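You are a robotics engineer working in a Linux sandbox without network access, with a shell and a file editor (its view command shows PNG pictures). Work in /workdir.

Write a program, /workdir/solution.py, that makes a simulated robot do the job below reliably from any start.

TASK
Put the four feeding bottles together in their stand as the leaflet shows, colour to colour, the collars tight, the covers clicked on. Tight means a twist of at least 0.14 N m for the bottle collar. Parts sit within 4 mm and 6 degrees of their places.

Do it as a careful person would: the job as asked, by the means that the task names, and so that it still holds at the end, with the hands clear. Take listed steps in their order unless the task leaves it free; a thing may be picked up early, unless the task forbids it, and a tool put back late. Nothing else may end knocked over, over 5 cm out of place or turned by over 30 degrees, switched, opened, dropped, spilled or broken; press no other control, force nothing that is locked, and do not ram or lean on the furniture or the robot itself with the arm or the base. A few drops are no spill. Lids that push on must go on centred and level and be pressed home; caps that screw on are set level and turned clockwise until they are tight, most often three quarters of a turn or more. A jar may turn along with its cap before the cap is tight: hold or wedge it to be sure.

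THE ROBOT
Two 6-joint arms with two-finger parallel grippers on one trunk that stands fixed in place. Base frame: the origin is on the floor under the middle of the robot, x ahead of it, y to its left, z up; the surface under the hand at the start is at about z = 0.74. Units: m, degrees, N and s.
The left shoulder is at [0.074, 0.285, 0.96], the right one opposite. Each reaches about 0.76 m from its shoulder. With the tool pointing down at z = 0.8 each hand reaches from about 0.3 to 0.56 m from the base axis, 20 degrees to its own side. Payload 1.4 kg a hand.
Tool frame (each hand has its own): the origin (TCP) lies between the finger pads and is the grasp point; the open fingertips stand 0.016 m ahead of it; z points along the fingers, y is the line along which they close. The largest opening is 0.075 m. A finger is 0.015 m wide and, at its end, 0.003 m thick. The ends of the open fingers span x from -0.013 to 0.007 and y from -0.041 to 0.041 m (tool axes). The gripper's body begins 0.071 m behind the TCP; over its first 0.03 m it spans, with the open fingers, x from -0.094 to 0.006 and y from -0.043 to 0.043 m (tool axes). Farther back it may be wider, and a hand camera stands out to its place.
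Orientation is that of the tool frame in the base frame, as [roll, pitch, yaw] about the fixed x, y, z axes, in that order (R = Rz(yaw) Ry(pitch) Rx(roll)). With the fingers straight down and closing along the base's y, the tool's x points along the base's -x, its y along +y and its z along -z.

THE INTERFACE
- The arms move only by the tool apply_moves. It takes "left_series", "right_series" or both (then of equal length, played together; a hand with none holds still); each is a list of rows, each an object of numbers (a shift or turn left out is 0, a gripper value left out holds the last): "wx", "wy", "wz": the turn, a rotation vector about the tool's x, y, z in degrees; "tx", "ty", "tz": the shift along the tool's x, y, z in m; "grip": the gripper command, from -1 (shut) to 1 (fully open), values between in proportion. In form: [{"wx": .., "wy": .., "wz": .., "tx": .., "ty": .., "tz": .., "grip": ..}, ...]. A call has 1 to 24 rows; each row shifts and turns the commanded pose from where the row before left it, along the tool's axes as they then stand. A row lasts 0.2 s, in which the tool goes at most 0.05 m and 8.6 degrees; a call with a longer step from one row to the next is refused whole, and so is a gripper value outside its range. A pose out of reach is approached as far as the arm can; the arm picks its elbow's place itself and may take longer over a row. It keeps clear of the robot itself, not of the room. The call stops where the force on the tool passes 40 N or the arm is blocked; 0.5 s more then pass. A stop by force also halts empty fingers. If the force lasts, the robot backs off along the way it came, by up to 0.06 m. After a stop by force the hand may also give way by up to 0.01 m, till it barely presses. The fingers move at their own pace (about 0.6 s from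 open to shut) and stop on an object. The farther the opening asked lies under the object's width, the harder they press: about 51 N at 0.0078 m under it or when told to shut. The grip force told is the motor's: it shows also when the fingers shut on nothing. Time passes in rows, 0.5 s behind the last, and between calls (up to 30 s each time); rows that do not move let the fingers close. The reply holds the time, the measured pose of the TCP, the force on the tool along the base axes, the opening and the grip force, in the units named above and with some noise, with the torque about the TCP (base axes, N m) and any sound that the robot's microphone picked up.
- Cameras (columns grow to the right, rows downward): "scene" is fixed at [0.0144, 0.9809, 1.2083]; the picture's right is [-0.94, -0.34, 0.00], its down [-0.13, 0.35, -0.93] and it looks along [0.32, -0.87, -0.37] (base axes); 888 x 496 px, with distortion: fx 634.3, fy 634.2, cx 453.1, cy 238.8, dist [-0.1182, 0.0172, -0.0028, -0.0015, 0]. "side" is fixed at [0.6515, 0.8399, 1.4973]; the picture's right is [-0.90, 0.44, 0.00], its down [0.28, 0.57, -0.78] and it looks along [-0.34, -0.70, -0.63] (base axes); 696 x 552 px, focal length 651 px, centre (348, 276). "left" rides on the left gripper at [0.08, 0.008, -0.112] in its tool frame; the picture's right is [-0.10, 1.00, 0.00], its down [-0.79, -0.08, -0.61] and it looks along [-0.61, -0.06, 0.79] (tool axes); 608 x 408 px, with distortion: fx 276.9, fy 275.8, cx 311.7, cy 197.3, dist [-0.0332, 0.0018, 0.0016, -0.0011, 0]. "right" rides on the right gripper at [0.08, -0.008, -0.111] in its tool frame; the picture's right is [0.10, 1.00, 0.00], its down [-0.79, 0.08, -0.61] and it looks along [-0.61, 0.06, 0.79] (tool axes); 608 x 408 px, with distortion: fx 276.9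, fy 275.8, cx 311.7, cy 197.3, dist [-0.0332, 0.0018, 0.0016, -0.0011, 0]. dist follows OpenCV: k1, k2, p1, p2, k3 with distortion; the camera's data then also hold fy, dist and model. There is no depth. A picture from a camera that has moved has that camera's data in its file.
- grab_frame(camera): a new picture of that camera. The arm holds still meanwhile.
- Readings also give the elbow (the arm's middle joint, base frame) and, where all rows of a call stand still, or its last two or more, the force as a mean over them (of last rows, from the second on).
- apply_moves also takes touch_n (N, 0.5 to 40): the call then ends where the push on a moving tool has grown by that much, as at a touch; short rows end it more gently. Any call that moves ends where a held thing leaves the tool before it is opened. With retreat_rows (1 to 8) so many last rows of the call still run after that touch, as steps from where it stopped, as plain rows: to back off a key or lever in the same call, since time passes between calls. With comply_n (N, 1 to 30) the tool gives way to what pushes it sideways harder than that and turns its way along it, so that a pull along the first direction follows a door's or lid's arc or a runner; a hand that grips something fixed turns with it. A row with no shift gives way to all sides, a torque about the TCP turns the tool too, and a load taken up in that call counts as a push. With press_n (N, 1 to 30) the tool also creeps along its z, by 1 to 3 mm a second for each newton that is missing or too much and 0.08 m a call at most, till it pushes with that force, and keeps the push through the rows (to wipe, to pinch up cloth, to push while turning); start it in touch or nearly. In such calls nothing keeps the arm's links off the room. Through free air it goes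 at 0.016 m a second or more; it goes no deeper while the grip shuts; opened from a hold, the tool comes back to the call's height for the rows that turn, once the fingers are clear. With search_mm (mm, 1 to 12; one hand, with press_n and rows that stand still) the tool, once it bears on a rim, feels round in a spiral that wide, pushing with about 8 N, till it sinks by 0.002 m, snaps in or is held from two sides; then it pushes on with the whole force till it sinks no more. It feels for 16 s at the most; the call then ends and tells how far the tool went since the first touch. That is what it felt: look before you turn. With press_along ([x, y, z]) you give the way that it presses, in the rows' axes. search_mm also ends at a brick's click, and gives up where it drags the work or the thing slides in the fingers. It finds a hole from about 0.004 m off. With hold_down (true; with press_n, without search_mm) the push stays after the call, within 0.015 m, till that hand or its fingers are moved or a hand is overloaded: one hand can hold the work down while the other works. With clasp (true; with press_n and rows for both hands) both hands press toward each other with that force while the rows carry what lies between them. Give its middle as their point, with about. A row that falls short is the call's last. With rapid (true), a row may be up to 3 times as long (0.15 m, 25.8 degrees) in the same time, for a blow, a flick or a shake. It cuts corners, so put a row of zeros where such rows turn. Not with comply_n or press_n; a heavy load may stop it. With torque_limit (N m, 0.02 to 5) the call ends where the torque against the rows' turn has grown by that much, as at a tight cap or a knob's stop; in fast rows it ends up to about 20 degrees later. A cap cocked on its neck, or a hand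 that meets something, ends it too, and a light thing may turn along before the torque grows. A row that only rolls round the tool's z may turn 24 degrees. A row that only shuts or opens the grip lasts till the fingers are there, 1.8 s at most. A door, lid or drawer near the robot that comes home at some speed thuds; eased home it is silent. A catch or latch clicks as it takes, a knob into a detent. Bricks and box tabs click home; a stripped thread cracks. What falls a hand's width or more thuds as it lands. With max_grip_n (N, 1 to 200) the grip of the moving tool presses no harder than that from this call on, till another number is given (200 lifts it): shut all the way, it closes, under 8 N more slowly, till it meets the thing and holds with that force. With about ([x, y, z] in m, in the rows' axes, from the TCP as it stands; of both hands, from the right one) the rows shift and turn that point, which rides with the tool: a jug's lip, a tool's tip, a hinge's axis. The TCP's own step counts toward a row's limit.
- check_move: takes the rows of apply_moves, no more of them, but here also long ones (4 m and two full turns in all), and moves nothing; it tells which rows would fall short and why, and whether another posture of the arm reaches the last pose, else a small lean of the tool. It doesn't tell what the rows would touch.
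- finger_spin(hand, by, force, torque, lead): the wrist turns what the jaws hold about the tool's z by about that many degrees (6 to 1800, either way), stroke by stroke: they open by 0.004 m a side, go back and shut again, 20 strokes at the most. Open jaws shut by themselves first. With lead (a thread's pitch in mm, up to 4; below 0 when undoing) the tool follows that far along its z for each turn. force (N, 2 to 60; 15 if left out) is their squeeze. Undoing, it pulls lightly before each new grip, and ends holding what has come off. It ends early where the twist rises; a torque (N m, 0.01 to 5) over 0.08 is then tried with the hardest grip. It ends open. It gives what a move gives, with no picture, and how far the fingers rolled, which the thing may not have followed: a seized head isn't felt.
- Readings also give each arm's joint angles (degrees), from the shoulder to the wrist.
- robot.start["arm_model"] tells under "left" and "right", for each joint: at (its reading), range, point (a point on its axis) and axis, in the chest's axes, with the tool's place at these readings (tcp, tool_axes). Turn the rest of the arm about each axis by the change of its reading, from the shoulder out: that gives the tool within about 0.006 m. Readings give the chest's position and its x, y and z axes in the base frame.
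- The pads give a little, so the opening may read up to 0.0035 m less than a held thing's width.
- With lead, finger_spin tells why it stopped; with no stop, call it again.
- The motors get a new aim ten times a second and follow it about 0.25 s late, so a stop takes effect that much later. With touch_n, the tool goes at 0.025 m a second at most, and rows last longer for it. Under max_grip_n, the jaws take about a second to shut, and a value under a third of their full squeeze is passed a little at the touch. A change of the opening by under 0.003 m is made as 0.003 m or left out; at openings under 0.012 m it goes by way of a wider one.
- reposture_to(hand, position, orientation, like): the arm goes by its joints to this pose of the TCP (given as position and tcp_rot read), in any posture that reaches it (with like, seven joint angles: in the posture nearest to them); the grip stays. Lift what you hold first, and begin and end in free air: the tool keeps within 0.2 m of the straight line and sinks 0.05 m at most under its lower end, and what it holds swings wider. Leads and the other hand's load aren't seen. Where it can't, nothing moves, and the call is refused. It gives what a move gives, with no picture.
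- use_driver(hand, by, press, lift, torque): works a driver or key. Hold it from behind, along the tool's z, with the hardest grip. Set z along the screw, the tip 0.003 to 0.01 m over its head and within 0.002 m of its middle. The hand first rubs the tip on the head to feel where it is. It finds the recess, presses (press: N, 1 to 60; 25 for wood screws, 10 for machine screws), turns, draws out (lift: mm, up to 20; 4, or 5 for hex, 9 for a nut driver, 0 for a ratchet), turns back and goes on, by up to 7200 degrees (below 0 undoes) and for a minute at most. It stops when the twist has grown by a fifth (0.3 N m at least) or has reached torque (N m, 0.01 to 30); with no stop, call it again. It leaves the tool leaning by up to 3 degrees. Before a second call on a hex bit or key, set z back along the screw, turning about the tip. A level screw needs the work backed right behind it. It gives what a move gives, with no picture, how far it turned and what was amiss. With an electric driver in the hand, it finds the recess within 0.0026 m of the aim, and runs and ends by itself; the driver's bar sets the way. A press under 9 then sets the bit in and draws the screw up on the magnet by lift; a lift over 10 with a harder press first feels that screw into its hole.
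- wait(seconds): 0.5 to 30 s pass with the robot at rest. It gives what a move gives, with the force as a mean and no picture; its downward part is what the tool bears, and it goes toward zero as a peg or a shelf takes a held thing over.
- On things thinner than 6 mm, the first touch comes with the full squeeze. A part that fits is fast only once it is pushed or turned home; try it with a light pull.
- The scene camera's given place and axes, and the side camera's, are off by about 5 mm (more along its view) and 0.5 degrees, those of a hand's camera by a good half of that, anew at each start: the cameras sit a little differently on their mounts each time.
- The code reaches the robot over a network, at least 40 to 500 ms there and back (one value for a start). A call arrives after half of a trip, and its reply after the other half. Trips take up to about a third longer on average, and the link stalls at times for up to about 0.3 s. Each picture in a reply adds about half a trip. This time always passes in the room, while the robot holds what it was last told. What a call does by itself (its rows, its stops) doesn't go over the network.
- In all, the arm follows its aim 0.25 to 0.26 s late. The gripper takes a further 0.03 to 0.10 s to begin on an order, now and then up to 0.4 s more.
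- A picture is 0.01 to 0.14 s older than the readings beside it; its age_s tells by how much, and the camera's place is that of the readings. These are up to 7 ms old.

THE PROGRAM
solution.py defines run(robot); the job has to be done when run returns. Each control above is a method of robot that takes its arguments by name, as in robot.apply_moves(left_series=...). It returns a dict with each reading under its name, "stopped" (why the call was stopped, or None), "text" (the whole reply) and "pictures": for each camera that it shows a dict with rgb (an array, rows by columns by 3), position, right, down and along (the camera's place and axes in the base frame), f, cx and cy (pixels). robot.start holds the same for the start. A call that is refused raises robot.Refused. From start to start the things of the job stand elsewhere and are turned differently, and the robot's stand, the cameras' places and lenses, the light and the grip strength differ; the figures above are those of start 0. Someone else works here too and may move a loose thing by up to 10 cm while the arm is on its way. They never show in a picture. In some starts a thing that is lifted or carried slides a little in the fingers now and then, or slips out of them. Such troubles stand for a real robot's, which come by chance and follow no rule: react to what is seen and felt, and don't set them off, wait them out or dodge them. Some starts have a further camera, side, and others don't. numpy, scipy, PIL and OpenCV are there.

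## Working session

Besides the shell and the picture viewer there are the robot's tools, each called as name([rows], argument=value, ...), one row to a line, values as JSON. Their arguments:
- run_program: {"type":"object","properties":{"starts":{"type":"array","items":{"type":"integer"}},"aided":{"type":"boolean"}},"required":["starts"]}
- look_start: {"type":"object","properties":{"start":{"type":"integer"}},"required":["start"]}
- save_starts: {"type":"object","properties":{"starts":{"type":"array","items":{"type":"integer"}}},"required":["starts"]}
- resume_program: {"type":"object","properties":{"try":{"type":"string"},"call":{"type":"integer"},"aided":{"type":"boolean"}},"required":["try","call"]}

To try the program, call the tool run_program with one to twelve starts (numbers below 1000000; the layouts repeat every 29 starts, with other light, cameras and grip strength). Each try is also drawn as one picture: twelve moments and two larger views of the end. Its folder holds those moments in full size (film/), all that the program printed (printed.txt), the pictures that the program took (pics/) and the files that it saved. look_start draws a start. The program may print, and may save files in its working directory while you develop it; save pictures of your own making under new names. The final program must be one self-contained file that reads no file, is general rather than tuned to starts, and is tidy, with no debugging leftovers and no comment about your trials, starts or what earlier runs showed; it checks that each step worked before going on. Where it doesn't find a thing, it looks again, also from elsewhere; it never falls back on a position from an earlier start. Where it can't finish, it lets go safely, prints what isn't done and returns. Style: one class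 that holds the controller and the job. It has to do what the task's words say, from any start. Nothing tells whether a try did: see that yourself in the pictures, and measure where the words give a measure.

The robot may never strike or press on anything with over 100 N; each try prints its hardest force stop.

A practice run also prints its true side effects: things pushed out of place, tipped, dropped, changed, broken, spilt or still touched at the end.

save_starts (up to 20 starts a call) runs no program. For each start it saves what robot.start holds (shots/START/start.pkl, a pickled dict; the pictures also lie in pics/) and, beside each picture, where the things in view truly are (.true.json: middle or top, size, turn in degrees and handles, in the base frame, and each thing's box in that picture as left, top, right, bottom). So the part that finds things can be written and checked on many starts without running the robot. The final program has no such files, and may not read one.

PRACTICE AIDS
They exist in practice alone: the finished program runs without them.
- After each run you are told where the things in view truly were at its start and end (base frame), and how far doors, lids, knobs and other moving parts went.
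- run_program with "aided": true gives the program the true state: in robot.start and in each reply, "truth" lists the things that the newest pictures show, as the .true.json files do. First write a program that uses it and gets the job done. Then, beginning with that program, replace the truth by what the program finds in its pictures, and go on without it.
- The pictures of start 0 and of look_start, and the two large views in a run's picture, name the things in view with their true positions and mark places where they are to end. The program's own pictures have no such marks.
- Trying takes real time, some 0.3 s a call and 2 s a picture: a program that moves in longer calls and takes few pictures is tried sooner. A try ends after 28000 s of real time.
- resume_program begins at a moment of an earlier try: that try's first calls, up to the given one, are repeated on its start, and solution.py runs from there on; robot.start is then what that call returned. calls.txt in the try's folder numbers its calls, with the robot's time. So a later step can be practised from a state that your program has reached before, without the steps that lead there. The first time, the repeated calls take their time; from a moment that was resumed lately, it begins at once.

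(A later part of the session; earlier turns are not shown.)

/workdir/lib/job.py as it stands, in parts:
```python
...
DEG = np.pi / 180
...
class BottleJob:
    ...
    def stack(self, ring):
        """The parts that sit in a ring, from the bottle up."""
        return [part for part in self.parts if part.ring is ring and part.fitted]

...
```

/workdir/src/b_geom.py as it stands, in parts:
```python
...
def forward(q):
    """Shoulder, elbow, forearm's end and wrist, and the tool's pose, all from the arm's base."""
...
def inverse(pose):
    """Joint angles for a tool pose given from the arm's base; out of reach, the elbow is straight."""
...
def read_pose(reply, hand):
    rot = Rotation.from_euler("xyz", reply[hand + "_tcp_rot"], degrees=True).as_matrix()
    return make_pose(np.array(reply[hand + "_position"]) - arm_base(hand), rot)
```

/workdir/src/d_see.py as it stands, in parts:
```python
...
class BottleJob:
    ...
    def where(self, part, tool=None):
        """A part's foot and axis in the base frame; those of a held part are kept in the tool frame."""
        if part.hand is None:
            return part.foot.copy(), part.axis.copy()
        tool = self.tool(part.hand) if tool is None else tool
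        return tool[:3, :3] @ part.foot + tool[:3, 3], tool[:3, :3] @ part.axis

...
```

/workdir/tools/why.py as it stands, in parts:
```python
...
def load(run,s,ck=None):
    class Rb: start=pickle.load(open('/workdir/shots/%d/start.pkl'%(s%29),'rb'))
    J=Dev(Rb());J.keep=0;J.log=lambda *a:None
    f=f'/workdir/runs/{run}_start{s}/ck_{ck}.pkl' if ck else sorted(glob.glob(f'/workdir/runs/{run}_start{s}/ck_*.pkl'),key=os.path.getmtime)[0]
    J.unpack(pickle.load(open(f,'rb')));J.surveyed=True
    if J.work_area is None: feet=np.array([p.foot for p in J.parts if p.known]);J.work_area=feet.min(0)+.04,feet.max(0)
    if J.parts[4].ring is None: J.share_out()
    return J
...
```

```bash
cd /workdir; cat lib/dev.py; cat tools/full.py tools/wedge.py tools/build.sh; cat solution.py
```

```text
from devtools import *
import time,traceback,re
class Wrap:
    def __init__(s,robot,n=0): s.r=robot;s.start=robot.start;s.n=n;s.f=open('log.txt','a');s.truth=None;s.t=0
    def log(s,*a): print(*a,file=s.f,flush=True)
    def __getattr__(s,name):
        if name=='Refused': return s.r.Refused
        def f(**k):
            r=getattr(s.r,name)(**k);s.n+=1
            if r.get('truth'): s.truth=r['truth']
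            if 'time_s' in r:
                s.t=r['time_s'];hs=[h for h in SIDE if h+'_series' in k or k.get('hand')==h] or list(SIDE)
                o=' '.join('%s=%s'%(a,len(b) if a.endswith('series') else np.round(b,4) if not isinstance(b,str) else b) for a,b in k.items())
                s.log('  #%d %.1f %s'%(s.n,s.t,o if name=='apply_moves' else name+' '+o),*['%s %s F%s T%s g%.1f/%.0f'%(r[h+'_position'],r[h+'_tcp_rot'],r[h+'_force'],r[h+'_torque'],r[h+'_finger_gap']*1e3,r[h+'_gripper_force']) for h in hs],
                   *[l for l in r['text'].split('\n') if not re.match('time_s|left_|right_|chest|truth|.*joints allow',l)],*([a+'='+str(b) for a,b in r.items() if not re.match('time_s|left_|right_|chest|truth|text|pictures|stopped|.*joints allow',a)]))
            return r
        return f
class Dev(BottleJob):
    keep=2;cap=2500;EXTRA=('surveyed','work_area','heard','eyes')
    def __init__(s,robot):
        super().__init__(Wrap(robot));s.npic=0;s.log=s.robot.log;os.makedirs('d',exist_ok=True);s.tag=''
    def open_view(s,hand,pic):
        if s.keep: pickle.dump(dict(cam=hand,tag=s.tag,pic=pic,r={k:v for k,v in s.reply.items() if k not in('pictures','text','truth')},job=s.pack() if s.keep>1 else None),open('d/%03d.pkl'%s.npic,'wb'))
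        return super().open_view(hand,pic)
    def look(s,hand):
        was=[p.lost for p in s.parts];v=super().look(hand);cv2.imwrite('d/%03d.jpg'%s.npic,overlay(s,v,2)[:620],[1,85])
        s.log('  look %d #%d %s'%(s.npic,s.robot.n,hand),' '.join('%s%s%d'%(p.kind[:3],p.paint[0],p.match*100) for p in s.parts if p.known and p.shown>=8),*['%s:%s%s'%('LOST' if p.lost else 'FOUND',s.nm(p),np.round(p.foot*1e3)) for p,w in zip(s.parts,was) if w!=p.lost and s.surveyed]);s.npic+=1;s.tell();return v
    watch=None
    def tell(s):
        if s.watch is None or not s.robot.truth: return
        s.log('  TRUTH',*['%s %s yaw %.0f tilt %.0f;'%(KN[t['name']],np.round(np.array(t['centre'])*1e3),t['yaw'],t['tilt']) for t in s.robot.truth if t['name']=='bottle stand' or KN.get(t['name']) in('bottle','collar') and norm((t['centre']-s.watch.foot)[:2])<.04])
    def tighten(s,p):
        s.watch=p.ring
        try: super().tighten(p)
        finally: s.watch=None
    def nm(s,p): return p.kind+str((p.index[0]-2*ARM_SIZE)//6%4)+p.paint[0]
    def advance(s,p):
        if s.robot.t>s.cap: raise SystemError('cap')
        s.nstep=getattr(s,'nstep',0)+1;s.save('%d'%s.robot.n);s.log('STEP',s.nm(p),'ring',p.ring.paint,'setbacks',p.setbacks,'t %.0f cpu %.0f'%(s.robot.t,time.process_time()),p.foot*1e3,p.axis)
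        try: super().advance(p)
        except Exception as e: s.log('TROUBLE',s.nm(p),repr(e),[f.name for f in traceback.extract_tb(e.__traceback__)][2:]);raise
    def plan(s,p,seat=None):
        t=time.process_time();r=super().plan(p,seat);s.log(' PLAN %.1f'%r.cost,*([s.nm(p),r.hand,'h%.0f'%(r.grip.height*1e3),'z',r.pose[:3,2],'lean %.0f'%(angle_between(-r.pose[:3,2],p.axis)/DEG),r.spot] if np.isfinite(r.cost) else []),'cpu %.1f'%(time.process_time()-t));return r
    def check_hold(s,p,strict=True):
        s.old=p.foot.copy(),p.axis.copy()
        try: return super().check_hold(p,strict)
        finally: s.log(' HOLD',s.nm(p),p.foot*1e3,p.axis*100,'m%.2f s%.2f g%.1f'%(p.match,p.share,s.gap(p.hand)*1e3),*(['SLID',d*1e3,'%.0f'%a] if ((a:=angle_between(p.axis,s.old[1])/DEG)>4)|(norm(d:=p.foot-s.old[0]+p.grip.height*(p.axis-s.old[1]))>.0025) else []))
    def let_go(s,h):
        p=s.arms[h].held
        if p and p.ring: f,a=s.where(p);s.log(' LETGO',s.nm(p),(f-s.seat(p)[0])*1e3 if p.kind=='bottle' or s.stack(p.ring) else f*1e3,a*100)
        super().let_go(h)
    def verify(s,p,fresh=False):
        try: super().verify(p,fresh)
        finally: s.log(' VERIFY',s.nm(p),(p.foot+HANDLING[p.kind].rim*(p.axis-s.seat(p)[1])-s.seat(p)[0])*1e3,p.axis*100,'m%.2f s%.2f'%(p.match,p.share))
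    def choose_stroke(s,*a):
        r=super().choose_stroke(*a);s.log(' STROKE',r.hand,'cost %.1f angle %.0f'%(r.cost,r.angle/DEG),'z',r.pose[:3,2],'lean',r.lean/DEG);return r
    def film(s,tag,cams=('side',)):
        for c in cams:
            if c in s.robot.start['pictures'] or 1:
                try: r=s.robot.grab_frame(camera=c)
                except Exception: continue
                cv2.imwrite('d/%s_%s.jpg'%(tag,c),np.asarray(r['pictures'][c]['rgb'])[...,::-1])
    def pack(s):
        ix=lambda p:None if p is None else [q is p for q in s.parts].index(True)
        enc=lambda v:('part',ix(v)) if any(v is q for q in s.parts) else v
        return dict(state=s.state.copy(),cov=s.cov.astype(np.float32),parts=[{k:enc(v) for k,v in vars(p).items() if k not in('foot','axis')} for p in s.parts],
            arms={h:{k:enc(v) for k,v in vars(a).items() if k!='state'} for h,a in s.arms.items()},posts=s.posts,boxes=s.boxes,n=s.robot.n,npic=s.npic,
            extra={k:getattr(s,k) for k in getattr(s,'EXTRA',()) if hasattr(s,k)})
    def unpack(s,d):
        dec=lambda v:s.parts[v[1]] if isinstance(v,tuple) and v and isinstance(v[0],str) and v[0]=='part' else v
        s.state[:]=d['state'];s.cov=d['cov'].astype(float);s.posts=d['posts'];s.boxes=d['boxes'];s.robot.n=d['n'];s.npic=d['npic']
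        for p,v in zip(s.parts,d['parts']): vars(p).update({k:dec(x) for k,x in v.items()})
        for h,v in d['arms'].items(): vars(s.arms[h]).update({k:dec(x) for k,x in v.items()})
        vars(s).update(d['extra']);s.random=d.get('rng',s.random)
    def save(s,name):
        d=s.pack();d['cov']=s.cov.copy();d['rng']=s.random;pickle.dump(d,open('ck_%s.pkl'%name,'wb'));s.log('CHECKPOINT',name,s.robot.n)
    def get(s,kind,paint=None,near=None):
        c=[p for p in s.parts if p.kind==kind and p.known and paint in(None,p.paint)]
        return c[0] if near is None else min(c,key=lambda p:norm((p.foot+p.axis*PROFILES[kind][-1,1]/2)[:2]-near))
def guarded(J,f):
    try: f()
    except BaseException:
        J.log(traceback.format_exc());J.save('crash');raise
def startno(): return int(re.search(r'start(\d+)',os.getcwd()).group(1))
def resumed(robot,path):
    import copy
    st=pickle.load(open('/workdir/shots/%d/start.pkl'%(startno()%29),'rb'));real=robot.start
    class R:
        start=st;Refused=robot.Refused
        def __getattr__(s,n): return getattr(robot,n)
    J=Dev(R());J.unpack(pickle.load(open(path,'rb')));J.reply=real
    if 'time_s' not in real: J.call('wait',seconds=0.5)
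    if not all('aim' in a for a in pickle.load(open(path,'rb'))['arms'].values()):
        for h in SIDE: J.arms[h].aim=read_pose(J.reply,h)
    return J
import sys;sys.path.insert(0,'/workdir/lib')
from dev import *
def run(robot):
    J=Dev(robot)
    guarded(J,J.run);J.log('END t %.0f cpu %.0f pics %d calls %d'%(J.robot.t,time.process_time(),J.npic,J.robot.n),'not done',[J.nm(p) for p in J.parts[4:] if not p.done])
import sys;sys.path.insert(0,'/workdir/lib')
from dev import *
import job
class X(Dev):
    cap=700
    def share_out(s):
        super().share_out();ring=s.rings[0]
        for kind in HANDLING:
            c=[p for p in s.parts if p.kind==kind and not p.lost and (kind in('vent','teat') or p.paint=='pink')]
            best=min(c,key=lambda p:BottleJob.plan(s,p,ring.foot+(PLATE+HANDLING[kind].seat)*UP).cost)
            for p in s.parts:
                if p.kind==kind: p.setbacks=99*(p is not best)
            best.ring=ring
    def click(s,cover): pass
    def tighten(s,p):
        try: super().tighten(p)
        except RuntimeError as e: s.log('TROUBLE real tighten',e)
        s.watch=p.ring;job.TIGHT_TORQUE=0.6
        pose=s.stand()[0];inward=pose[:3,1]*np.sign(pose[:3,1]@(pose[:3,3]-p.ring.foot))
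        for push in (2,4,6):
            s.log('MARGIN',push)
            try: s.screw(p,s.choose_stroke(p,15,[push*inward,-push*inward],70*DEG),DEG)
            except RuntimeError as e: s.log('TROUBLE',e)
        s.watch=None;s.parts[20].setbacks=99
def run(robot):
    J=X(robot)
    guarded(J,J.run)
    J.reach=[]
    for h in ['right']:
        cur=read_pose(J.reply,h)
        for r in (.70,.71,.715,.72,.725,.73):
            P=tool_pose([r,0,-.18],0,58);st=np.linalg.inv(cur)@P
            row=dict(zip(("tx","ty","tz","wx","wy","wz"),np.r_[st[:3,3],rotation_vector(st[:3,:3])/DEG].tolist()))
            J.log('REACH',r,inverse(P)/DEG,robot.check_move(right_series=[row])['text'][:200])
    J.log('END t %.0f cpu %.0f'%(J.robot.t,time.process_time()))
#!/bin/bash
cat /workdir/src/[a-z]_*.py > /workdir/lib/job.py
import sys;sys.path.insert(0,'/workdir/lib')
from dev import *
def run(robot):
    J=Dev(robot);rng=np.random.default_rng(startno());R=[]
    hand='right' if startno()%2 else 'left';side=SIDE[hand]
    J.park(other_hand(hand))
    C=read_pose(J.reply,hand)
    def move(P,step,tag,extra=0):
        nonlocal C
        poses=np.concatenate([[C],steps_between(C,P,step,7*DEG)]);st=np.linalg.inv(poses[:-1])@poses[1:]
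        rows=[dict(zip(("tx","ty","tz","wx","wy","wz"),r.tolist())) for r in np.c_[st[:,:3,3],rotation_vector(st[:,:3,:3])/DEG]]+[{'tx':0.}]*extra
        r=robot.apply_moves(**{hand+'_series':rows});C=P
        R.append(dict(tag=tag,poses=poses,T=read_pose(r,hand),q=r[hand+'_joint angles'],F=r[hand+'_force'],M=r[hand+'_torque'],stop=r['stopped'],t=r['time_s'],extra=extra))
    for pos,az,tilt,roll in [([.36,-.1,0.0],-15,10,0),([.42,-.3,0.0],-40,40,0),([.52,-.1,0.0],-10,50,0),([.4,-.2,0.02],-10,70,0),([.25,0,0.02],0,5,40)]:
        B=tool_pose(np.multiply(pos,[1,side,1]),az*side,tilt,roll);move(B,.04,'far',1)
        for k in range(36):
            size=rng.choice([.001,.002,.004,.008,.02]);d=rng.normal(0,size,3)*(1 if k%3 else np.array([0,0,1.5]))
            off=np.clip((C-B)[:3,3]+d,-.025,.025)
            P=make_pose(B[:3,3]+off,rotation(rng.normal(0,size*1.5,3)*(k%4==0))@C[:3,:3]);move(P,rng.choice([.006,.025]),'small',int(rng.random()<.2))
            if k%9==8: move(C,.01,'still')
    pickle.dump(R,open('moves.pkl','wb'))
```

```bash
cd /workdir; cat lib/devtools.py | head -60; cat > tools/bl.py <<'E'
import sys;sys.path.insert(0,'/workdir/lib')
from devtools import *
np.set_printoptions(precision=2,suppress=True,linewidth=200)
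R=pickle.load(open('runs/026_start%s/moves.pkl'%sys.argv[1],'rb'))
for r in R[int(sys.argv[2]):int(sys.argv[3])]:
    qc=inverse(r['poses'])/DEG;qm=inverse(r['T'])/DEG
    print('%-5s n%2d x%d'%(r['tag'],len(qc)-1,r['extra']),'dq',qc[-1]-qc[0],'err',qm-qc[-1],'dx',(r['poses'][-1]-r['poses'][0])[:3,3]*1e3,'ex',(r['T']-r['poses'][-1])[:3,3]*1e3)
E
python tools/bl.py 17 41 82
```

```text
import os
os.environ.setdefault('OPENBLAS_NUM_THREADS','1')
from job import *
import pickle,json,glob
cv2.setNumThreads(1)
np.set_printoptions(suppress=True,linewidth=200,precision=2)
KN={'feeding bottle':'bottle','vent tube':'vent','latex teat':'teat','bottle collar':'collar','teat cover':'cover','bottle stand':'stand'}
def things(s):
    T={}
    for f in sorted(glob.glob(f'/workdir/shots/{s%29}/pics/*.true.json')):
        for t in json.load(open(f))['things']: T[(t['name'],tuple(t['centre']))]=t
    return list(T.values())
def overlay(J,view,k=1.5):
    im=cv2.resize(np.clip(view.rgb,0,255).astype(np.uint8)[...,::-1],None,fx=k,fy=k,interpolation=cv2.INTER_CUBIC)
    cs,_=cv2.findContours(view.covered.astype(np.uint8),cv2.RETR_EXTERNAL,cv2.CHAIN_APPROX_SIMPLE)
    cv2.polylines(im,[(c*k).astype(np.int32) for c in cs],True,(120,120,0),1)
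    for p in J.parts:
        if p.known and not p.lost and p.hand in(None,view.hand):
            l,sh=J.visible_outline(view,p)
            col=(0,255,0) if p.match>.6 else (0,0,255)
            for u in l.pixels: cv2.circle(im,tuple(np.round((u+.5)*k-.5).astype(int)),1 if k>1.6 else 0,col,-1)
            if len(l.pixels)>4: cv2.putText(im,'%s%d'%(p.kind[:3],p.match*100),tuple((l.pixels.mean(0)*k).astype(int)-[18,0]),0,.4,(255,255,255),1)
    return im
def compare(J,T):
    """estimated centres against the truth, after a rigid fit in the plane"""
    A=[];B=[];names=[];miss=[]
    for t in T:
        k=KN.get(t['name'])
        c=[p for p in J.parts if p.kind==k and p.known]
        if not c: continue
        m=[p.foot+p.axis*PROFILES[k][-1,1]/2 for p in c];i=np.argmin(norm(np.array(m)-t['centre']))
        if norm(m[i]-t['centre'])>.035: miss.append(k);continue
        A.append(m[i]);B.append(t['centre']);names.append(k)
    A=np.array(A);B=np.array(B);a=(A-A.mean(0))[:,:2]@[1,1j];b=(B-B.mean(0))[:,:2]@[1,1j];r=(b*a.conj()).sum();r/=abs(r)
    e=np.abs(a*r-b)*1e3
    return 'shift %s turn %.2f err %s'%((B.mean(0)-A.mean(0))*1e3,np.angle(r)/DEG,' '.join('%s%.1f'%(n[0],v) for n,v in zip(names,e)))+' miss %s'%miss
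def armtext(J,h):
    s=J.arms[h].state;sd=np.sqrt(np.diag(J.cov))[J.arms[h].index]
    return '%s base %s %s off %s give %s mount %s %s sd mount %s off %s'%(h,s[0:3]*1e3,s[3:6]/DEG,s[OFFSET]/DEG,s[GIVE],s[MOUNT_SHIFT]*1e3,s[MOUNT_TURN]/DEG,sd[MOUNT_SHIFT]*1e3,sd[OFFSET]/DEG)
far   n 7 x1 dq [ 21.49   5.81  -0.08 -39.82  -5.95  -5.83] err [-0.08 -0.18 -0.14  0.3   0.24  0.17] dx [ 75.24 224.69  -5.87] ex [ 0.3 -1.4  1.8]
small n 1 x0 dq [ 0.16 -0.24  0.54 -0.59  0.49 -0.04] err [-0.17  0.1  -0.34  0.31 -0.21  0.05] dx [ 0.    0.   -0.23] ex [ 0.7  -0.6   0.73]
small n 2 x0 dq [-2.7  -3.18 -0.02  3.33 -1.74 -2.07] err [ 0.04  0.48 -0.27  0.05 -0.05  0.19] dx [  1.03 -23.99  20.44] ex [ 0.47  1.09 -2.41]
small n 1 x0 dq [-0.09  0.53 -0.84  0.31 -0.06 -0.07] err [ 0.11  0.06 -0.22  0.21  0.07  0.26] dx [2.26 0.65 0.29] ex [-0.49  0.84  0.5 ]
small n 2 x0 dq [ 0.    0.09  1.9  -1.99  0.    0.  ] err [ 0.07 -0.04 -0.51  0.5   0.1   0.32] dx [ 0.    0.   -8.91] ex [-0.19  0.54  2.62]
small n 3 x0 dq [ 0.41 -0.83  4.61 -4.4   1.72  1.52] err [-0.19  0.44 -0.37  0.39 -0.42 -0.25] dx [ -2.21  -1.66 -13.78] ex [ 0.43 -0.5  -2.1 ]
small n 3 x0 dq [-0.6   1.92 -0.75 -1.15 -0.39 -0.46] err [ 0.11 -0.32  0.29  0.16 -0.12  0.16] dx [ 8.57  0.03 -8.94] ex [-2.34  0.27  0.44]
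small n 2 x0 dq [ 0.    0.34  1.61 -1.94  0.    0.  ] err [ 0.03 -0.43  0.1   0.17 -0.1   0.12] dx [ 0.    0.   -9.13] ex [-1.14  0.07  2.67]
small n 1 x0 dq [-0.08  0.2  -0.37  0.17 -0.05 -0.06] err [ 0.14 -0.33  0.39 -0.03  0.06  0.27] dx [ 1.16 -0.03  0.28] ex [-2.    0.3   0.38]
small n 1 x0 dq [ 0.08  0.2  -0.53  0.35  0.07  0.03] err [ 0.06 -0.39  0.5  -0.3  -0.1   0.17] dx [0.59 0.94 0.98] ex [-1.38  0.26  0.7 ]
still n 1 x0 dq [0. 0. 0. 0. 0. 0.] err [ 0.06 -0.39  0.49 -0.28 -0.1   0.17] dx [0. 0. 0.] ex [-1.38  0.26  0.8 ]
small n 1 x1 dq [ 0.   -0.2  -0.97  1.17  0.    0.  ] err [ 0.07 -0.25  0.58 -0.51 -0.1   0.18] dx [0.   0.   5.51] ex [-1.08  0.56 -0.51]
small n 2 x0 dq [ 0.46 -1.76  1.78 -0.03  0.3   0.35] err [-0.04  0.46 -0.15 -0.19 -0.21 -0.  ] dx [-8.   -0.94  3.52] ex [ 0.92  0.9  -2.53]
small n 1 x0 dq [ 0.02 -0.06 -0.26  0.31  0.01  0.01] err [-0.15  0.32  0.16 -0.34 -0.38 -0.09] dx [-0.09  0.09  1.47] ex [ 0.61  0.01 -3.  ]
small n 1 x1 dq [ 0.45  0.73 -2.93  3.35  1.49  0.41] err [-0.05 -0.32  0.06 -0.19 -0.08 -0.27] dx [0.   0.   5.67] ex [ 0.61 -0.09  2.73]
small n 1 x0 dq [ 0.05  0.14 -0.21  0.07  0.03  0.04] err [-0.06 -0.2   0.11 -0.25 -0.08 -0.28] dx [0.32 0.63 0.04] ex [ 0.69 -0.12  1.58]
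small n 5 x0 dq [-0.45  0.63 -7.25  6.63 -0.28 -0.35] err [ 0.09 -0.28  0.27 -0.14 -0.01 -0.11] dx [ 5.18 -0.72 27.78] ex [-0.88  0.3   0.9 ]
small n 1 x0 dq [ 0.    0.01  1.8  -1.81  0.    0.  ] err [ 0.05 -0.15 -0.33  0.24 -0.04 -0.13] dx [ 0.    0.   -7.97] ex [0.02 0.6  2.97]
small n 1 x0 dq [ 0.    0.23  0.22 -0.43  0.1  -0.02] err [ 0.04 -0.18 -0.19  0.3  -0.13 -0.13] dx [ 0.83  0.2  -2.53] ex [-0.71  0.3   2.2 ]
small n 1 x0 dq [-0.   -0.11 -1.09  1.19 -0.   -0.  ] err [ 0.02 -0.19  0.5  -0.28 -0.07 -0.07] dx [-0.27 -0.2   5.48] ex [-0.94 -0.2  -0.98]
still n 1 x0 dq [0. 0. 0. 0. 0. 0.] err [ 0.05 -0.19  0.53 -0.32 -0.05 -0.05] dx [0. 0. 0.] ex [-1.04  0.   -1.18]
small n 1 x0 dq [ 0.    0.13  3.16 -3.29  0.    0.  ] err [-0.03 -0.24 -0.05  0.02 -0.13 -0.09] dx [  0.     0.   -14.76] ex [0.06 0.1  2.38]
small n 1 x0 dq [-0.06  0.21  0.41 -0.63 -0.04 -0.04] err [-0.   -0.29 -0.17  0.29 -0.1  -0.07] dx [ 0.8   0.   -3.21] ex [-0.44  0.    2.98]
small n 1 x0 dq [-0.37  1.77 -3.45  1.8   0.3  -0.45] err [ 0.24 -0.34  0.31 -0.13  0.32  0.27] dx [8.59 0.   3.3 ] ex [-1.43  0.8   1.19]
small n 1 x0 dq [ 0.   -0.02 -0.43  0.45  0.    0.  ] err [ 0.23 -0.32  0.27 -0.21  0.31  0.26] dx [0.   0.   2.02] ex [-1.03  1.    1.47]
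small n 3 x0 dq [-0.42  1.44  0.28 -1.71 -0.27 -0.33] err [ 0.25 -0.35  0.05  0.13  0.49  0.35] dx [  6.27   0.   -10.83] ex [-1.2  0.6  2.5]
small n 1 x0 dq [ 0.01  0.03  0.11 -0.14  0.01  0.01] err [ 0.24 -0.3  -0.26  0.48  0.5   0.34] dx [ 0.    0.11 -0.67] ex [-1.2   0.49  3.27]
small n 1 x0 dq [ 0.07  0.05 -0.36  0.39  0.21 -0.08] err [ 0.16 -0.36  0.14  0.06  0.28  0.41] dx [0.   0.   1.08] ex [-1.2   0.39  2.08]
small n 1 x0 dq [-0.01 -0.08 -0.9   0.97 -0.01 -0.01] err [ 0.17 -0.33  0.38 -0.21  0.29  0.42] dx [ 0.   -0.11  4.46] ex [-1.2   0.5   0.83]
small n 1 x0 dq [ 0.15 -0.36  0.22  0.14  0.1   0.12] err [ 0.11  0.02  0.07 -0.24  0.19  0.3 ] dx [-1.82  0.27  1.45] ex [ 0.12  0.93 -0.12]
still n 1 x0 dq [0. 0. 0. 0. 0. 0.] err [ 0.1   0.03  0.12 -0.3   0.18  0.29] dx [0. 0. 0.] ex [ 0.22  0.83 -0.42]
small n 5 x0 dq [ 0.    0.66  5.34 -6.    0.    0.  ] err [ 0.02 -0.16 -0.33  0.24  0.12  0.23] dx [  0.     0.   -27.82] ex [0.52 0.33 3.  ]
small n 1 x1 dq [-0.5   0.61 -1.11  0.88 -1.49 -1.16] err [ 0.14 -0.28  0.15 -0.02  0.18  0.05] dx [ 1.82 -0.27  0.  ] ex [-0.8  0.4  1.5]
small n 1 x0 dq [ 0.05 -0.15  0.23 -0.08  0.03  0.04] err [ 0.05 -0.21 -0.01 -0.03  0.11 -0.01] dx [-0.75  0.    0.  ] ex [0.15 0.2  1.9 ]
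small n 1 x1 dq [ 0.   -0.02 -0.12  0.15  0.    0.  ] err [ 0.14 -0.1   0.01 -0.06  0.18  0.06] dx [0.  0.  0.7] ex [-0.25  0.8   0.9 ]
small n 1 x0 dq [ 0.28 -0.2   0.47 -0.28  0.18  0.22] err [ 0.05  0.11 -0.31  0.06  0.06 -0.09] dx [-1.98  1.38 -0.7 ] ex [0.82 0.72 0.9 ]
small n 1 x0 dq [ 0.23  0.01  0.01 -0.08  0.2   0.14] err [-0.09  0.07 -0.2   0.17 -0.17 -0.18] dx [-0.64  1.48  0.  ] ex [ 0.47 -0.27  0.4 ]
small n 3 x1 dq [  0.    -0.62 -10.44  11.06   0.     0.  ] err [-0.13  0.13  0.24 -0.24 -0.18 -0.22] dx [ 0.  0. 50.] ex [ 0.57 -0.67 -2.2 ]
small n 1 x0 dq [ 0.02 -0.44  1.49 -1.05  0.01  0.02] err [-0.13  0.5  -0.38  0.3  -0.15 -0.25] dx [-1.42 -0.68 -3.62] ex [ 0.89 -0.59 -2.58]
small n 1 x0 dq [ 0.64  1.83 -3.09  1.24  0.4   0.5 ] err [-0.09 -0.44  0.25 -0.29 -0.18 -0.21] dx [3.23 8.06 1.26] ex [ 0.25 -0.35  2.86]
still n 1 x0 dq [0. 0. 0. 0. 0. 0.] err [-0.09 -0.42  0.2  -0.26 -0.18 -0.21] dx [0. 0. 0.] ex [ 0.35 -0.35  2.96]
```

```bash
cd /workdir; cat > tools/bl2.py <<'E'
import sys;sys.path.insert(0,'/workdir/lib')
from devtools import *
from scipy.optimize import least_squares
D=[]
for s in (17,4,11):
    R=pickle.load(open('runs/026_start%d/moves.pkl'%s,'rb'))
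    for a,r in zip(R,R[1:]):
        if r['tag']=='far' or r['stop']: continue
        qc=inverse(r['poses']);e0=inverse(a['T'])-qc[0];e1=inverse(r['T'])-qc[-1]
        if np.abs(e1).max()>2*DEG: print('odd',s,e1/DEG);continue
        D.append((s,qc[0]/DEG,(qc[-1]-qc[0])/DEG,e0/DEG,e1/DEG,len(qc)-1,r['extra']))
S,Q,DQ,E0,E1,N,X=[np.array(x) for x in zip(*D)]
def cart(res):
    return (forward((Q+DQ+res)*DEG)[1]-forward((Q+DQ)*DEG)[1])[:,:3,3]*1e3
print('none',E1.std(0),cart(E1).std(0));print('keep',(E1-E0).std(0),cart(E1-E0).std(0))
def play(p,j): return np.clip(E0[:,j]-DQ[:,j],p[1]-p[0],p[1]+p[0])
def dahl(p,j):
    t=p[1]-np.sign(DQ[:,j])*p[0];return t+(E0[:,j]-t)*np.exp(-np.abs(DQ[:,j])/p[2])
def dahl2(p,j):
    t=p[1]-np.sign(DQ[:,j])*p[0]*(1-p[3]*np.minimum(np.abs(DQ[:,j])/N/2,1));return t+(E0[:,j]-t)*np.exp(-np.abs(DQ[:,j])/p[2])
for f,p0 in ((play,[.3,0]),(dahl,[.3,0,.5]),(dahl2,[.3,0,.5,.2])):
    P=[least_squares(lambda p:f(p,j)-E1[:,j],p0).x for j in range(6)];res=np.stack([E1[:,j]-f(P[j],j) for j in range(6)],1)
    print(f.__name__,res.std(0),cart(res).std(0));print(np.array(P).T)
    for s in (17,4,11): print(s,np.array([least_squares(lambda p:(f(p,j)-E1[:,j])[S==s],p0).x[:2] for j in range(6)]).T.ravel())
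print(np.corrcoef(res.T))
A=np.c_[E0,np.tanh(DQ/.3),np.ones(len(Q))]
c=np.linalg.lstsq(A,res,rcond=None)[0];print(c.T);r2=res-A@c;print(r2.std(0),cart(r2).std(0))
E
python tools/bl2.py
```

```text
none [0.15 0.31 0.36 0.31 0.22 0.18] [0.97 0.8  1.84]
keep [0.13 0.27 0.29 0.25 0.15 0.14] [0.86 0.76 1.84]
play [0.1  0.16 0.25 0.22 0.14 0.11] [0.74 0.61 1.05]
[[ 0.13  0.32  0.3   0.24  0.21  0.18]
 [ 0.   -0.01  0.06  0.02 -0.    0.03]]
17 [ 0.13  0.33  0.27  0.24  0.19  0.21 -0.02  0.14 -0.09  0.06 -0.02  0.04]
4 [ 0.13  0.31  0.27  0.27  0.21  0.16  0.05  0.01 -0.07  0.12  0.06  0.08]
11 [ 0.11  0.29  0.23  0.21  0.24  0.13 -0.02 -0.19  0.34 -0.15 -0.04 -0.06]
dahl [0.09 0.14 0.21 0.18 0.12 0.09] [0.65 0.55 1.01]
[[ 0.14  0.33  0.33  0.28  0.19  0.18]
 [ 0.    0.    0.06  0.02 -0.02  0.03]
 [ 0.48  0.62  1.19  1.17  0.62  0.57]]
17 [ 0.15  0.35  0.32  0.27  0.16  0.22 -0.04  0.17 -0.1   0.08 -0.06  0.03]
4 [ 0.15  0.33  0.26  0.28  0.19  0.17  0.06 -0.   -0.06  0.08  0.06  0.09]
11 [ 0.11  0.27  0.23  0.2   0.26  0.14 -0.01 -0.19  0.35 -0.15 -0.07 -0.05]
dahl2 [0.09 0.14 0.21 0.18 0.11 0.09] [0.64 0.55 1.  ]
[[ 0.19  0.37  0.6   0.52  0.3   0.3 ]
 [ 0.01  0.01  0.05  0.02 -0.02  0.03]
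 [ 0.54  0.66  1.5   1.52  0.73  0.67]
 [ 0.63  0.18  0.6   0.65  0.77  0.97]]
17 [ 0.16  0.34  0.34  0.32  0.27  0.3  -0.04  0.17 -0.1   0.08 -0.06  0.03]
4 [ 0.22  0.32  0.38  0.65  0.29  0.26  0.06 -0.   -0.06  0.07  0.05  0.08]
11 [ 0.16  0.31  0.32  0.28  0.33  0.26 -0.01 -0.19  0.34 -0.14 -0.06 -0.03]
[[ 1.   -0.07 -0.01  0.03  0.54  0.47]
 [-0.07  1.   -0.55  0.29  0.02  0.02]
 [-0.01 -0.55  1.   -0.66  0.02 -0.07]
 [ 0.03  0.29 -0.66  1.   -0.01  0.02]
 [ 0.54  0.02  0.02 -0.01  1.    0.34]
 [ 0.47  0.02 -0.07  0.02  0.34  1.  ]]
[[-0.09 -0.01 -0.02 -0.01  0.05  0.    0.03  0.01 -0.    0.   -0.02 -0.03  0.  ]
 [-0.05 -0.08 -0.16 -0.06  0.02  0.08 -0.01 -0.02 -0.02 -0.04 -0.04  0.02  0.01]
 [ 0.01 -0.03 -0.01 -0.06  0.09 -0.23 -0.01  0.02 -0.02 -0.    0.05 -0.03  0.  ]
 [-0.07 -0.   -0.11 -0.09 -0.07  0.12  0.03 -0.02  0.05  0.02 -0.05 -0.01  0.  ]
 [ 0.08 -0.03 -0.03 -0.02 -0.   -0.08  0.02  0.01 -0.   -0.01  0.01 -0.04  0.01]
 [ 0.01  0.   -0.04 -0.02 -0.01  0.    0.05 -0.   -0.    0.01 -0.03 -0.03  0.  ]]
[0.09 0.13 0.2  0.17 0.11 0.09] [0.62 0.54 0.93]
```

```bash
cd /workdir; cat > tools/bl3.py <<'E'
import sys;sys.path.insert(0,'/workdir/lib')
from devtools import *
from scipy.optimize import least_squares
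RR=[pickle.load(open('runs/026_start%d/moves.pkl'%s,'rb')) for s in (17,4,11)]
Z=[[(r['tag'],inverse(r['poses']),inverse(r['T'])) for r in R] for R in RR]
def step(lag,dq,b,span):
    t=np.sign(dq)*b;return t+(lag-t)*np.exp(-np.abs(dq)/span)
def sim(b,span,share,clip=1.5):
    out=[]
    for R in Z:
        lag=np.zeros(6);bias=np.zeros(6);m=R[0][1][0]
        for tag,qc,qm in R:
            # measured-displacement form: solve dm + step(lag,dm) = dc + lag
            want=qc[-1]-qc[0]+lag;lo,hi=want-2*DEG,want+2*DEG
            for _ in range(14):
                mid=(lo+hi)/2;f=mid+step(lag,mid,b,span)>want;hi=np.where(f,mid,hi);lo=np.where(f,lo,mid)
            dm=(lo+hi)/2;l=step(lag,dm,b,span);miss=qm-(m+dm)
            if tag!='far': out.append((forward(qm)[1]-forward(qm-miss)[1])[:3,3]*1e3)
            lag=np.clip(l-(1-share)*miss,-clip*b,clip*b);m=qm
    return np.array(out)
B=np.array([.14,.33,.33,.28,.19,.18])*DEG
for share in (0,.1,.2,.35,.5,1):
    for span in (.15,.3,.5,.8):
        o=sim(B,span*DEG,share);print(share,span,o.std(0),np.percentile(np.abs(o),95,axis=0))
for k in (.8,1.2,1.4):
    o=sim(B*k,.4*DEG,.2);print(k,o.std(0),np.percentile(np.abs(o),95,axis=0))
o=sim(B*1e-3,.4*DEG,1);print('none',o.std(0),np.percentile(np.abs(o),95,axis=0))
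E
python tools/bl3.py; grep -n -B22 -A3 "does not go down" runs/025_start11/log.txt | cut -c1-200 | head -60
```

```text
0 0.15 [0.64 0.58 1.04] [1.38 1.2  2.31]
0 0.3 [0.63 0.58 1.08] [1.3  1.23 2.37]
0 0.5 [0.62 0.59 1.14] [1.26 1.22 2.58]
0 0.8 [0.62 0.6  1.22] [1.27 1.28 2.67]
0.1 0.15 [0.59 0.56 0.96] [1.28 1.15 2.2 ]
0.1 0.3 [0.59 0.56 1.01] [1.21 1.18 2.24]
0.1 0.5 [0.59 0.57 1.09] [1.2  1.17 2.35]
0.1 0.8 [0.6  0.59 1.19] [1.22 1.24 2.56]
0.2 0.15 [0.57 0.55 0.95] [1.19 1.15 2.17]
0.2 0.3 [0.57 0.56 1.  ] [1.16 1.15 2.14]
0.2 0.5 [0.57 0.57 1.09] [1.14 1.17 2.28]
0.2 0.8 [0.59 0.59 1.2 ] [1.2  1.24 2.5 ]
0.35 0.15 [0.57 0.56 0.97] [1.2  1.19 2.18]
0.35 0.3 [0.56 0.56 1.03] [1.12 1.2  2.2 ]
0.35 0.5 [0.57 0.58 1.12] [1.13 1.21 2.25]
0.35 0.8 [0.59 0.6  1.23] [1.2  1.25 2.61]
0.5 0.15 [0.57 0.57 1.01] [1.24 1.19 2.29]
0.5 0.3 [0.57 0.58 1.07] [1.16 1.23 2.32]
0.5 0.5 [0.58 0.59 1.16] [1.14 1.21 2.39]
0.5 0.8 [0.59 0.61 1.26] [1.23 1.26 2.67]
1 0.15 [0.64 0.62 1.19] [1.39 1.23 2.57]
1 0.3 [0.63 0.63 1.24] [1.39 1.26 2.63]
1 0.5 [0.63 0.64 1.32] [1.31 1.31 2.82]
1 0.8 [0.65 0.66 1.41] [1.37 1.39 3.19]
0.8 [0.57 0.55 1.08] [1.14 1.16 2.25]
1.2 [0.6  0.59 1.1 ] [1.21 1.17 2.55]
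1.4 [0.66 0.63 1.2 ] [1.4  1.3  2.73]
none [0.86 0.76 1.84] [1.84 1.54 3.95]
162-  look 44 #134 right teay88 teay91 teay66 colp98 colb83 coly94 covp92 covb86 covy96 covg81
163-  #135 214.9 right_series=2 [0.2903, -0.4749, 0.7629] [-177.7, 34.0, -147.3] F[-2.0, 2.2, 1.8] T[0.0, -0.11, 0.05] g64.0/0
164-  #136 215.8 right_series=1 [0.2931, -0.4733, 0.762] [-177.7, 34.0, -147.3] F[-1.1, 0.4, 0.7] T[-0.01, -0.03, 0.03] g64.0/0
165-  #137 217.3 right_series=1 max_grip_n=25 [0.2922, -0.4726, 0.7607] [-177.6, 33.9, -147.6] F[0.3, 2.0, 1.8] T[0.02, 0.03, 0.01] g46.4/24
166-  #138 218.6 right_series=3 [0.2927, -0.4711, 0.7876] [-177.9, 33.8, -147.9] F[-0.9, -0.2, -2.4] T[-0.02, -0.05, 0.07] g46.4/24
167-  look 45 #139 right rinb72 riny100 teay78 teay100 teay74 colp97 colb88 coly97 covp89 covb100 covy100 covg76
168- HOLD collar0p [ 8.44  0.28 16.41] [-57.36   0.49 -81.91] m0.98 s0.75 g46.4
169-  #140 224.9 right_series=24 [0.4672, 0.0975, 0.9507] [-179.6, 36.9, -139.2] F[-2.1, -1.9, -0.2] T[0.0, -0.01, -0.01] g46.4/24
170-  look 46 #141 right botp100 botb98 boty93 botg97 venp30 venp100 teay88 colp86
171- HOLD collar0p [ 8.45  0.25 16.4 ] [-57.28   0.55 -81.97] m0.87 s0.76 g46.4
172-  #142 226.4 right_series=1 [0.4687, 0.0955, 0.9508] [-179.4, 36.5, -139.3] F[0.1, -0.9, 0.4] T[0.0, 0.04, 0.01] g46.4/24
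173-  #143 227.7 right_series=3 [0.4676, 0.0949, 0.9171] [-179.3, 35.9, -139.3] F[4.3, 4.5, 1.4] T[0.0, 0.06, 0.03] g46.4/23
174-  look 47 #144 right rinp88 botp95 botb94 boty98 botg95 venp33 venp100 teay92 colp97
175- HOLD collar0p [ 8.71  0.25 16.15] [-57.57   0.59 -81.76] m0.97 s0.75 g46.4
176-  #145 229.2 right_series=1 [0.468, 0.0955, 0.916] [-179.1, 36.3, -139.3] F[2.2, 2.0, -1.0] T[0.02, 0.02, 0.04] g46.4/23
177-  #146 230.3 right_series=1 [0.4691, 0.0947, 0.9173] [-179.3, 36.6, -139.4] F[5.5, 7.8, 1.4] T[-0.07, 0.05, -0.05] g46.4/24
178-  #147 231.2 right_series=1 [0.4686, 0.095, 0.9171] [-179.3, 36.6, -139.4] F[-0.8, -0.2, -0.7] T[0.02, 0.0, -0.03] g46.4/24
179-  #148 232.1 right_series=1 [0.4682, 0.0949, 0.9173] [-179.3, 36.6, -139.4] F[-0.3, 0.7, -0.4] T[-0.01, 0.0, -0.07] g46.4/24
180-  #149 233.0 right_series=1 [0.4691, 0.0951, 0.919] [-179.3, 36.7, -139.4] F[-0.2, 0.1, -0.1] T[0.02, 0.01, 0.04] g46.4/24
181-  #150 234.9 right_series=5 [0.4706, 0.0981, 0.9039] [-179.4, 38.0, -139.5] F[5.8, 5.6, 2.5] T[-0.06, 0.07, 0.04] g46.4/23
182-  #151 236.2 right_series=3 [0.4698, 0.0973, 0.8974] [-179.5, 38.1, -139.4] F[-0.3, -0.5, 5.0] T[-0.1, 0.13, 0.0] g46.4/24
183-  #152 237.5 right_series=3 [0.4671, 0.0945, 0.8923] [-179.2, 36.3, -139.2] F[-2.2, -1.7, -0.8] T[0.02, -0.03, 0.0] g46.4/24
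184:TROUBLE collar0p RuntimeError('it does not go down on its place') ['bring', 'put']
185-  #153 238.7 wait seconds=0.5 [0.2203, 0.5203, 1.0186] [-179.5, 10.0, -124.8] F[0.8, 0.9, 0.7] T[0.02, 0.02, -0.03] g46.1/0 [0.4671, 0.0945, 0.8924] [-179.2, 36.4, -139.2] F[-1.4, -1.4, -0.4] T[0.
186-  #154 239.9 wait seconds=0.5 [0.2203, 0.5203, 1.0186] [-179.5, 10.0, -124.8] F[1.1, -0.1, 0.4] T[0.03, 0.0, -0.06] g46.1/0 [0.4671, 0.0945, 0.8924] [-179.2, 36.4, -139.2] F[-2.6, -1.3, -0.8] T[0.
187-  #155 241.4 right_series=4 [0.4665, 0.0913, 0.9443] [-179.1, 35.5, -139.2] F[-0.2, 0.2, -0.3] T[-0.04, -0.01, 0.0] g46.4/24
```

```bash
cd /workdir; cat > /tmp/a.py <<'E'
import sys;sys.path.insert(0,'/workdir/lib')
from devtools import *
for s in (11,17,4):
    R=pickle.load(open('runs/026_start%d/moves.pkl'%s,'rb'))
    for k in range(5):
        r=R[41*k:41*k+41];E=np.array([inverse(x['T'])-inverse(x['poses'][-1]) for x in r])/DEG;F=np.array([x['F'] for x in r])
        print(s,inverse(r[0]['T'])/DEG,'min',E.min(0),'max',E.max(0),'F',np.abs(F).max(0))
for p,e in [([0.4676, 0.0949, 0.9171],[-179.3, 35.9, -139.3]),([0.4691, 0.0951, 0.919],[-179.3, 36.7, -139.4]),([0.4706, 0.0981, 0.9039],[-179.4, 38.0, -139.5]),([0.4698, 0.0973, 0.8974],[-179.5, 38.1, -139.4]),([0.4671, 0.0945, 0.8923],[-179.2, 36.3, -139.2])]:
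    print(inverse(read_pose({'right_position':p,'right_tcp_rot':e},'right'))/DEG)
E
python /tmp/a.py
```

```text
11 [15.32 22.67 81.29 65.84 -0.01  0.51] min [-0.26 -0.69 -0.1  -0.67 -0.38 -0.3 ] max [0.21 0.31 0.86 0.06 0.09 0.26] F [6.  2.6 2.4]
11 [34.91 27.64 80.37 31.69 -2.93 -3.8 ] min [-0.3  -0.7  -0.35 -0.53 -0.28 -0.31] max [0.3  0.27 0.87 0.47 0.4  0.27] F [6.6 4.5 1.9]
11 [10.61 23.32 91.85 14.93  0.21  0.26] min [-0.52 -0.75 -0.25 -0.69 -0.77 -0.44] max [0.13 0.4  0.88 0.78 0.18 0.28] F [6.1 1.8 2.9]
11 [ 33.89   0.63 131.49 -20.37  21.95   8.66] min [-0.19 -0.51 -0.13 -0.86 -0.49 -0.18] max [0.33 0.23 0.88 0.42 0.45 0.24] F [4.4 2.7 2.2]
11 [ -5.87  -2.41 106.91  70.47  -0.46  34.04] min [-0.63 -0.72  0.16 -0.57 -0.47 -0.51] max [ 0.19 -0.    1.07  0.14  0.35  0.16] F [4.6 1.6 4.4]
17 [15.26 22.54 80.95 66.31 -0.08  0.65] min [-0.27 -0.59 -0.65 -0.39 -0.45 -0.38] max [0.33 0.66 0.92 0.41 0.3  0.37] F [5.6 1.8 2.4]
17 [34.72 28.01 80.02 32.07 -3.1  -3.82] min [-0.19 -0.44 -0.51 -0.51 -0.42 -0.28] max [0.25 0.5  0.58 0.5  0.5  0.42] F [4.  3.4 2.4]
17 [10.87 24.03 91.64 14.33  0.47  0.56] min [-0.22 -0.37 -0.91 -0.41 -0.38 -0.14] max [0.2  0.72 0.31 0.95 0.37 0.41] F [7.4 1.7 2.5]
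17 [ 33.71   1.29 130.31 -19.25  22.32   8.73] min [-0.39 -0.23 -0.71 -0.74 -0.61 -0.22] max [0.19 0.61 0.46 0.75 0.37 0.34] F [4.5 2.6 2.1]
17 [ -5.88  -1.81 105.84  70.95  -0.46  34.13] min [-0.36 -0.23 -0.65 -0.42 -0.11 -0.41] max [0.29 0.67 0.52 0.38 0.35 0.36] F [4.8 2.9 2.7]
4 [-15.41  22.87  80.46  66.57  -0.17  -0.4 ] min [-0.24 -0.38 -0.56 -0.38 -0.3  -0.14] max [0.25 0.53 0.56 0.39 0.4  0.57] F [5.9 2.  2. ]
4 [-34.46  27.84  80.25  32.14   3.46   4.03] min [-0.3  -0.54 -0.59 -0.44 -0.28 -0.34] max [0.36 0.59 0.56 0.73 0.56 0.4 ] F [5.5 4.  2.5]
4 [-11.09  23.91  91.75  14.44  -0.6   -0.25] min [-0.17 -0.35 -0.54 -0.71 -0.34 -0.32] max [0.26 0.55 0.65 0.66 0.48 0.45] F [6.9 1.7 3.2]
4 [-33.9    0.83 130.76 -19.49 -22.06  -8.55] min [-0.28 -0.54 -0.53 -0.61 -0.43 -0.21] max [0.24 0.45 0.54 0.9  0.32 0.24] F [3.8 2.8 3.1]
4 [ -6.1   -1.65 105.37  71.39  -0.42  34.22] min [-0.19 -0.38 -0.92 -0.18 -0.2  -0.11] max [0.42 0.6  0.32 0.63 0.25 0.59] F [3.7 1.5 3. ]
[44.73 46.29 58.55 39.36  3.06  3.27]
[44.66 45.73 59.45 38.23  3.12  3.26]
[44.79 45.53 63.81 32.78  3.24  3.39]
[44.75 45.31 65.73 30.97  3.06  3.27]
[44.77 46.19 64.55 33.07  3.15  3.2 ]
```

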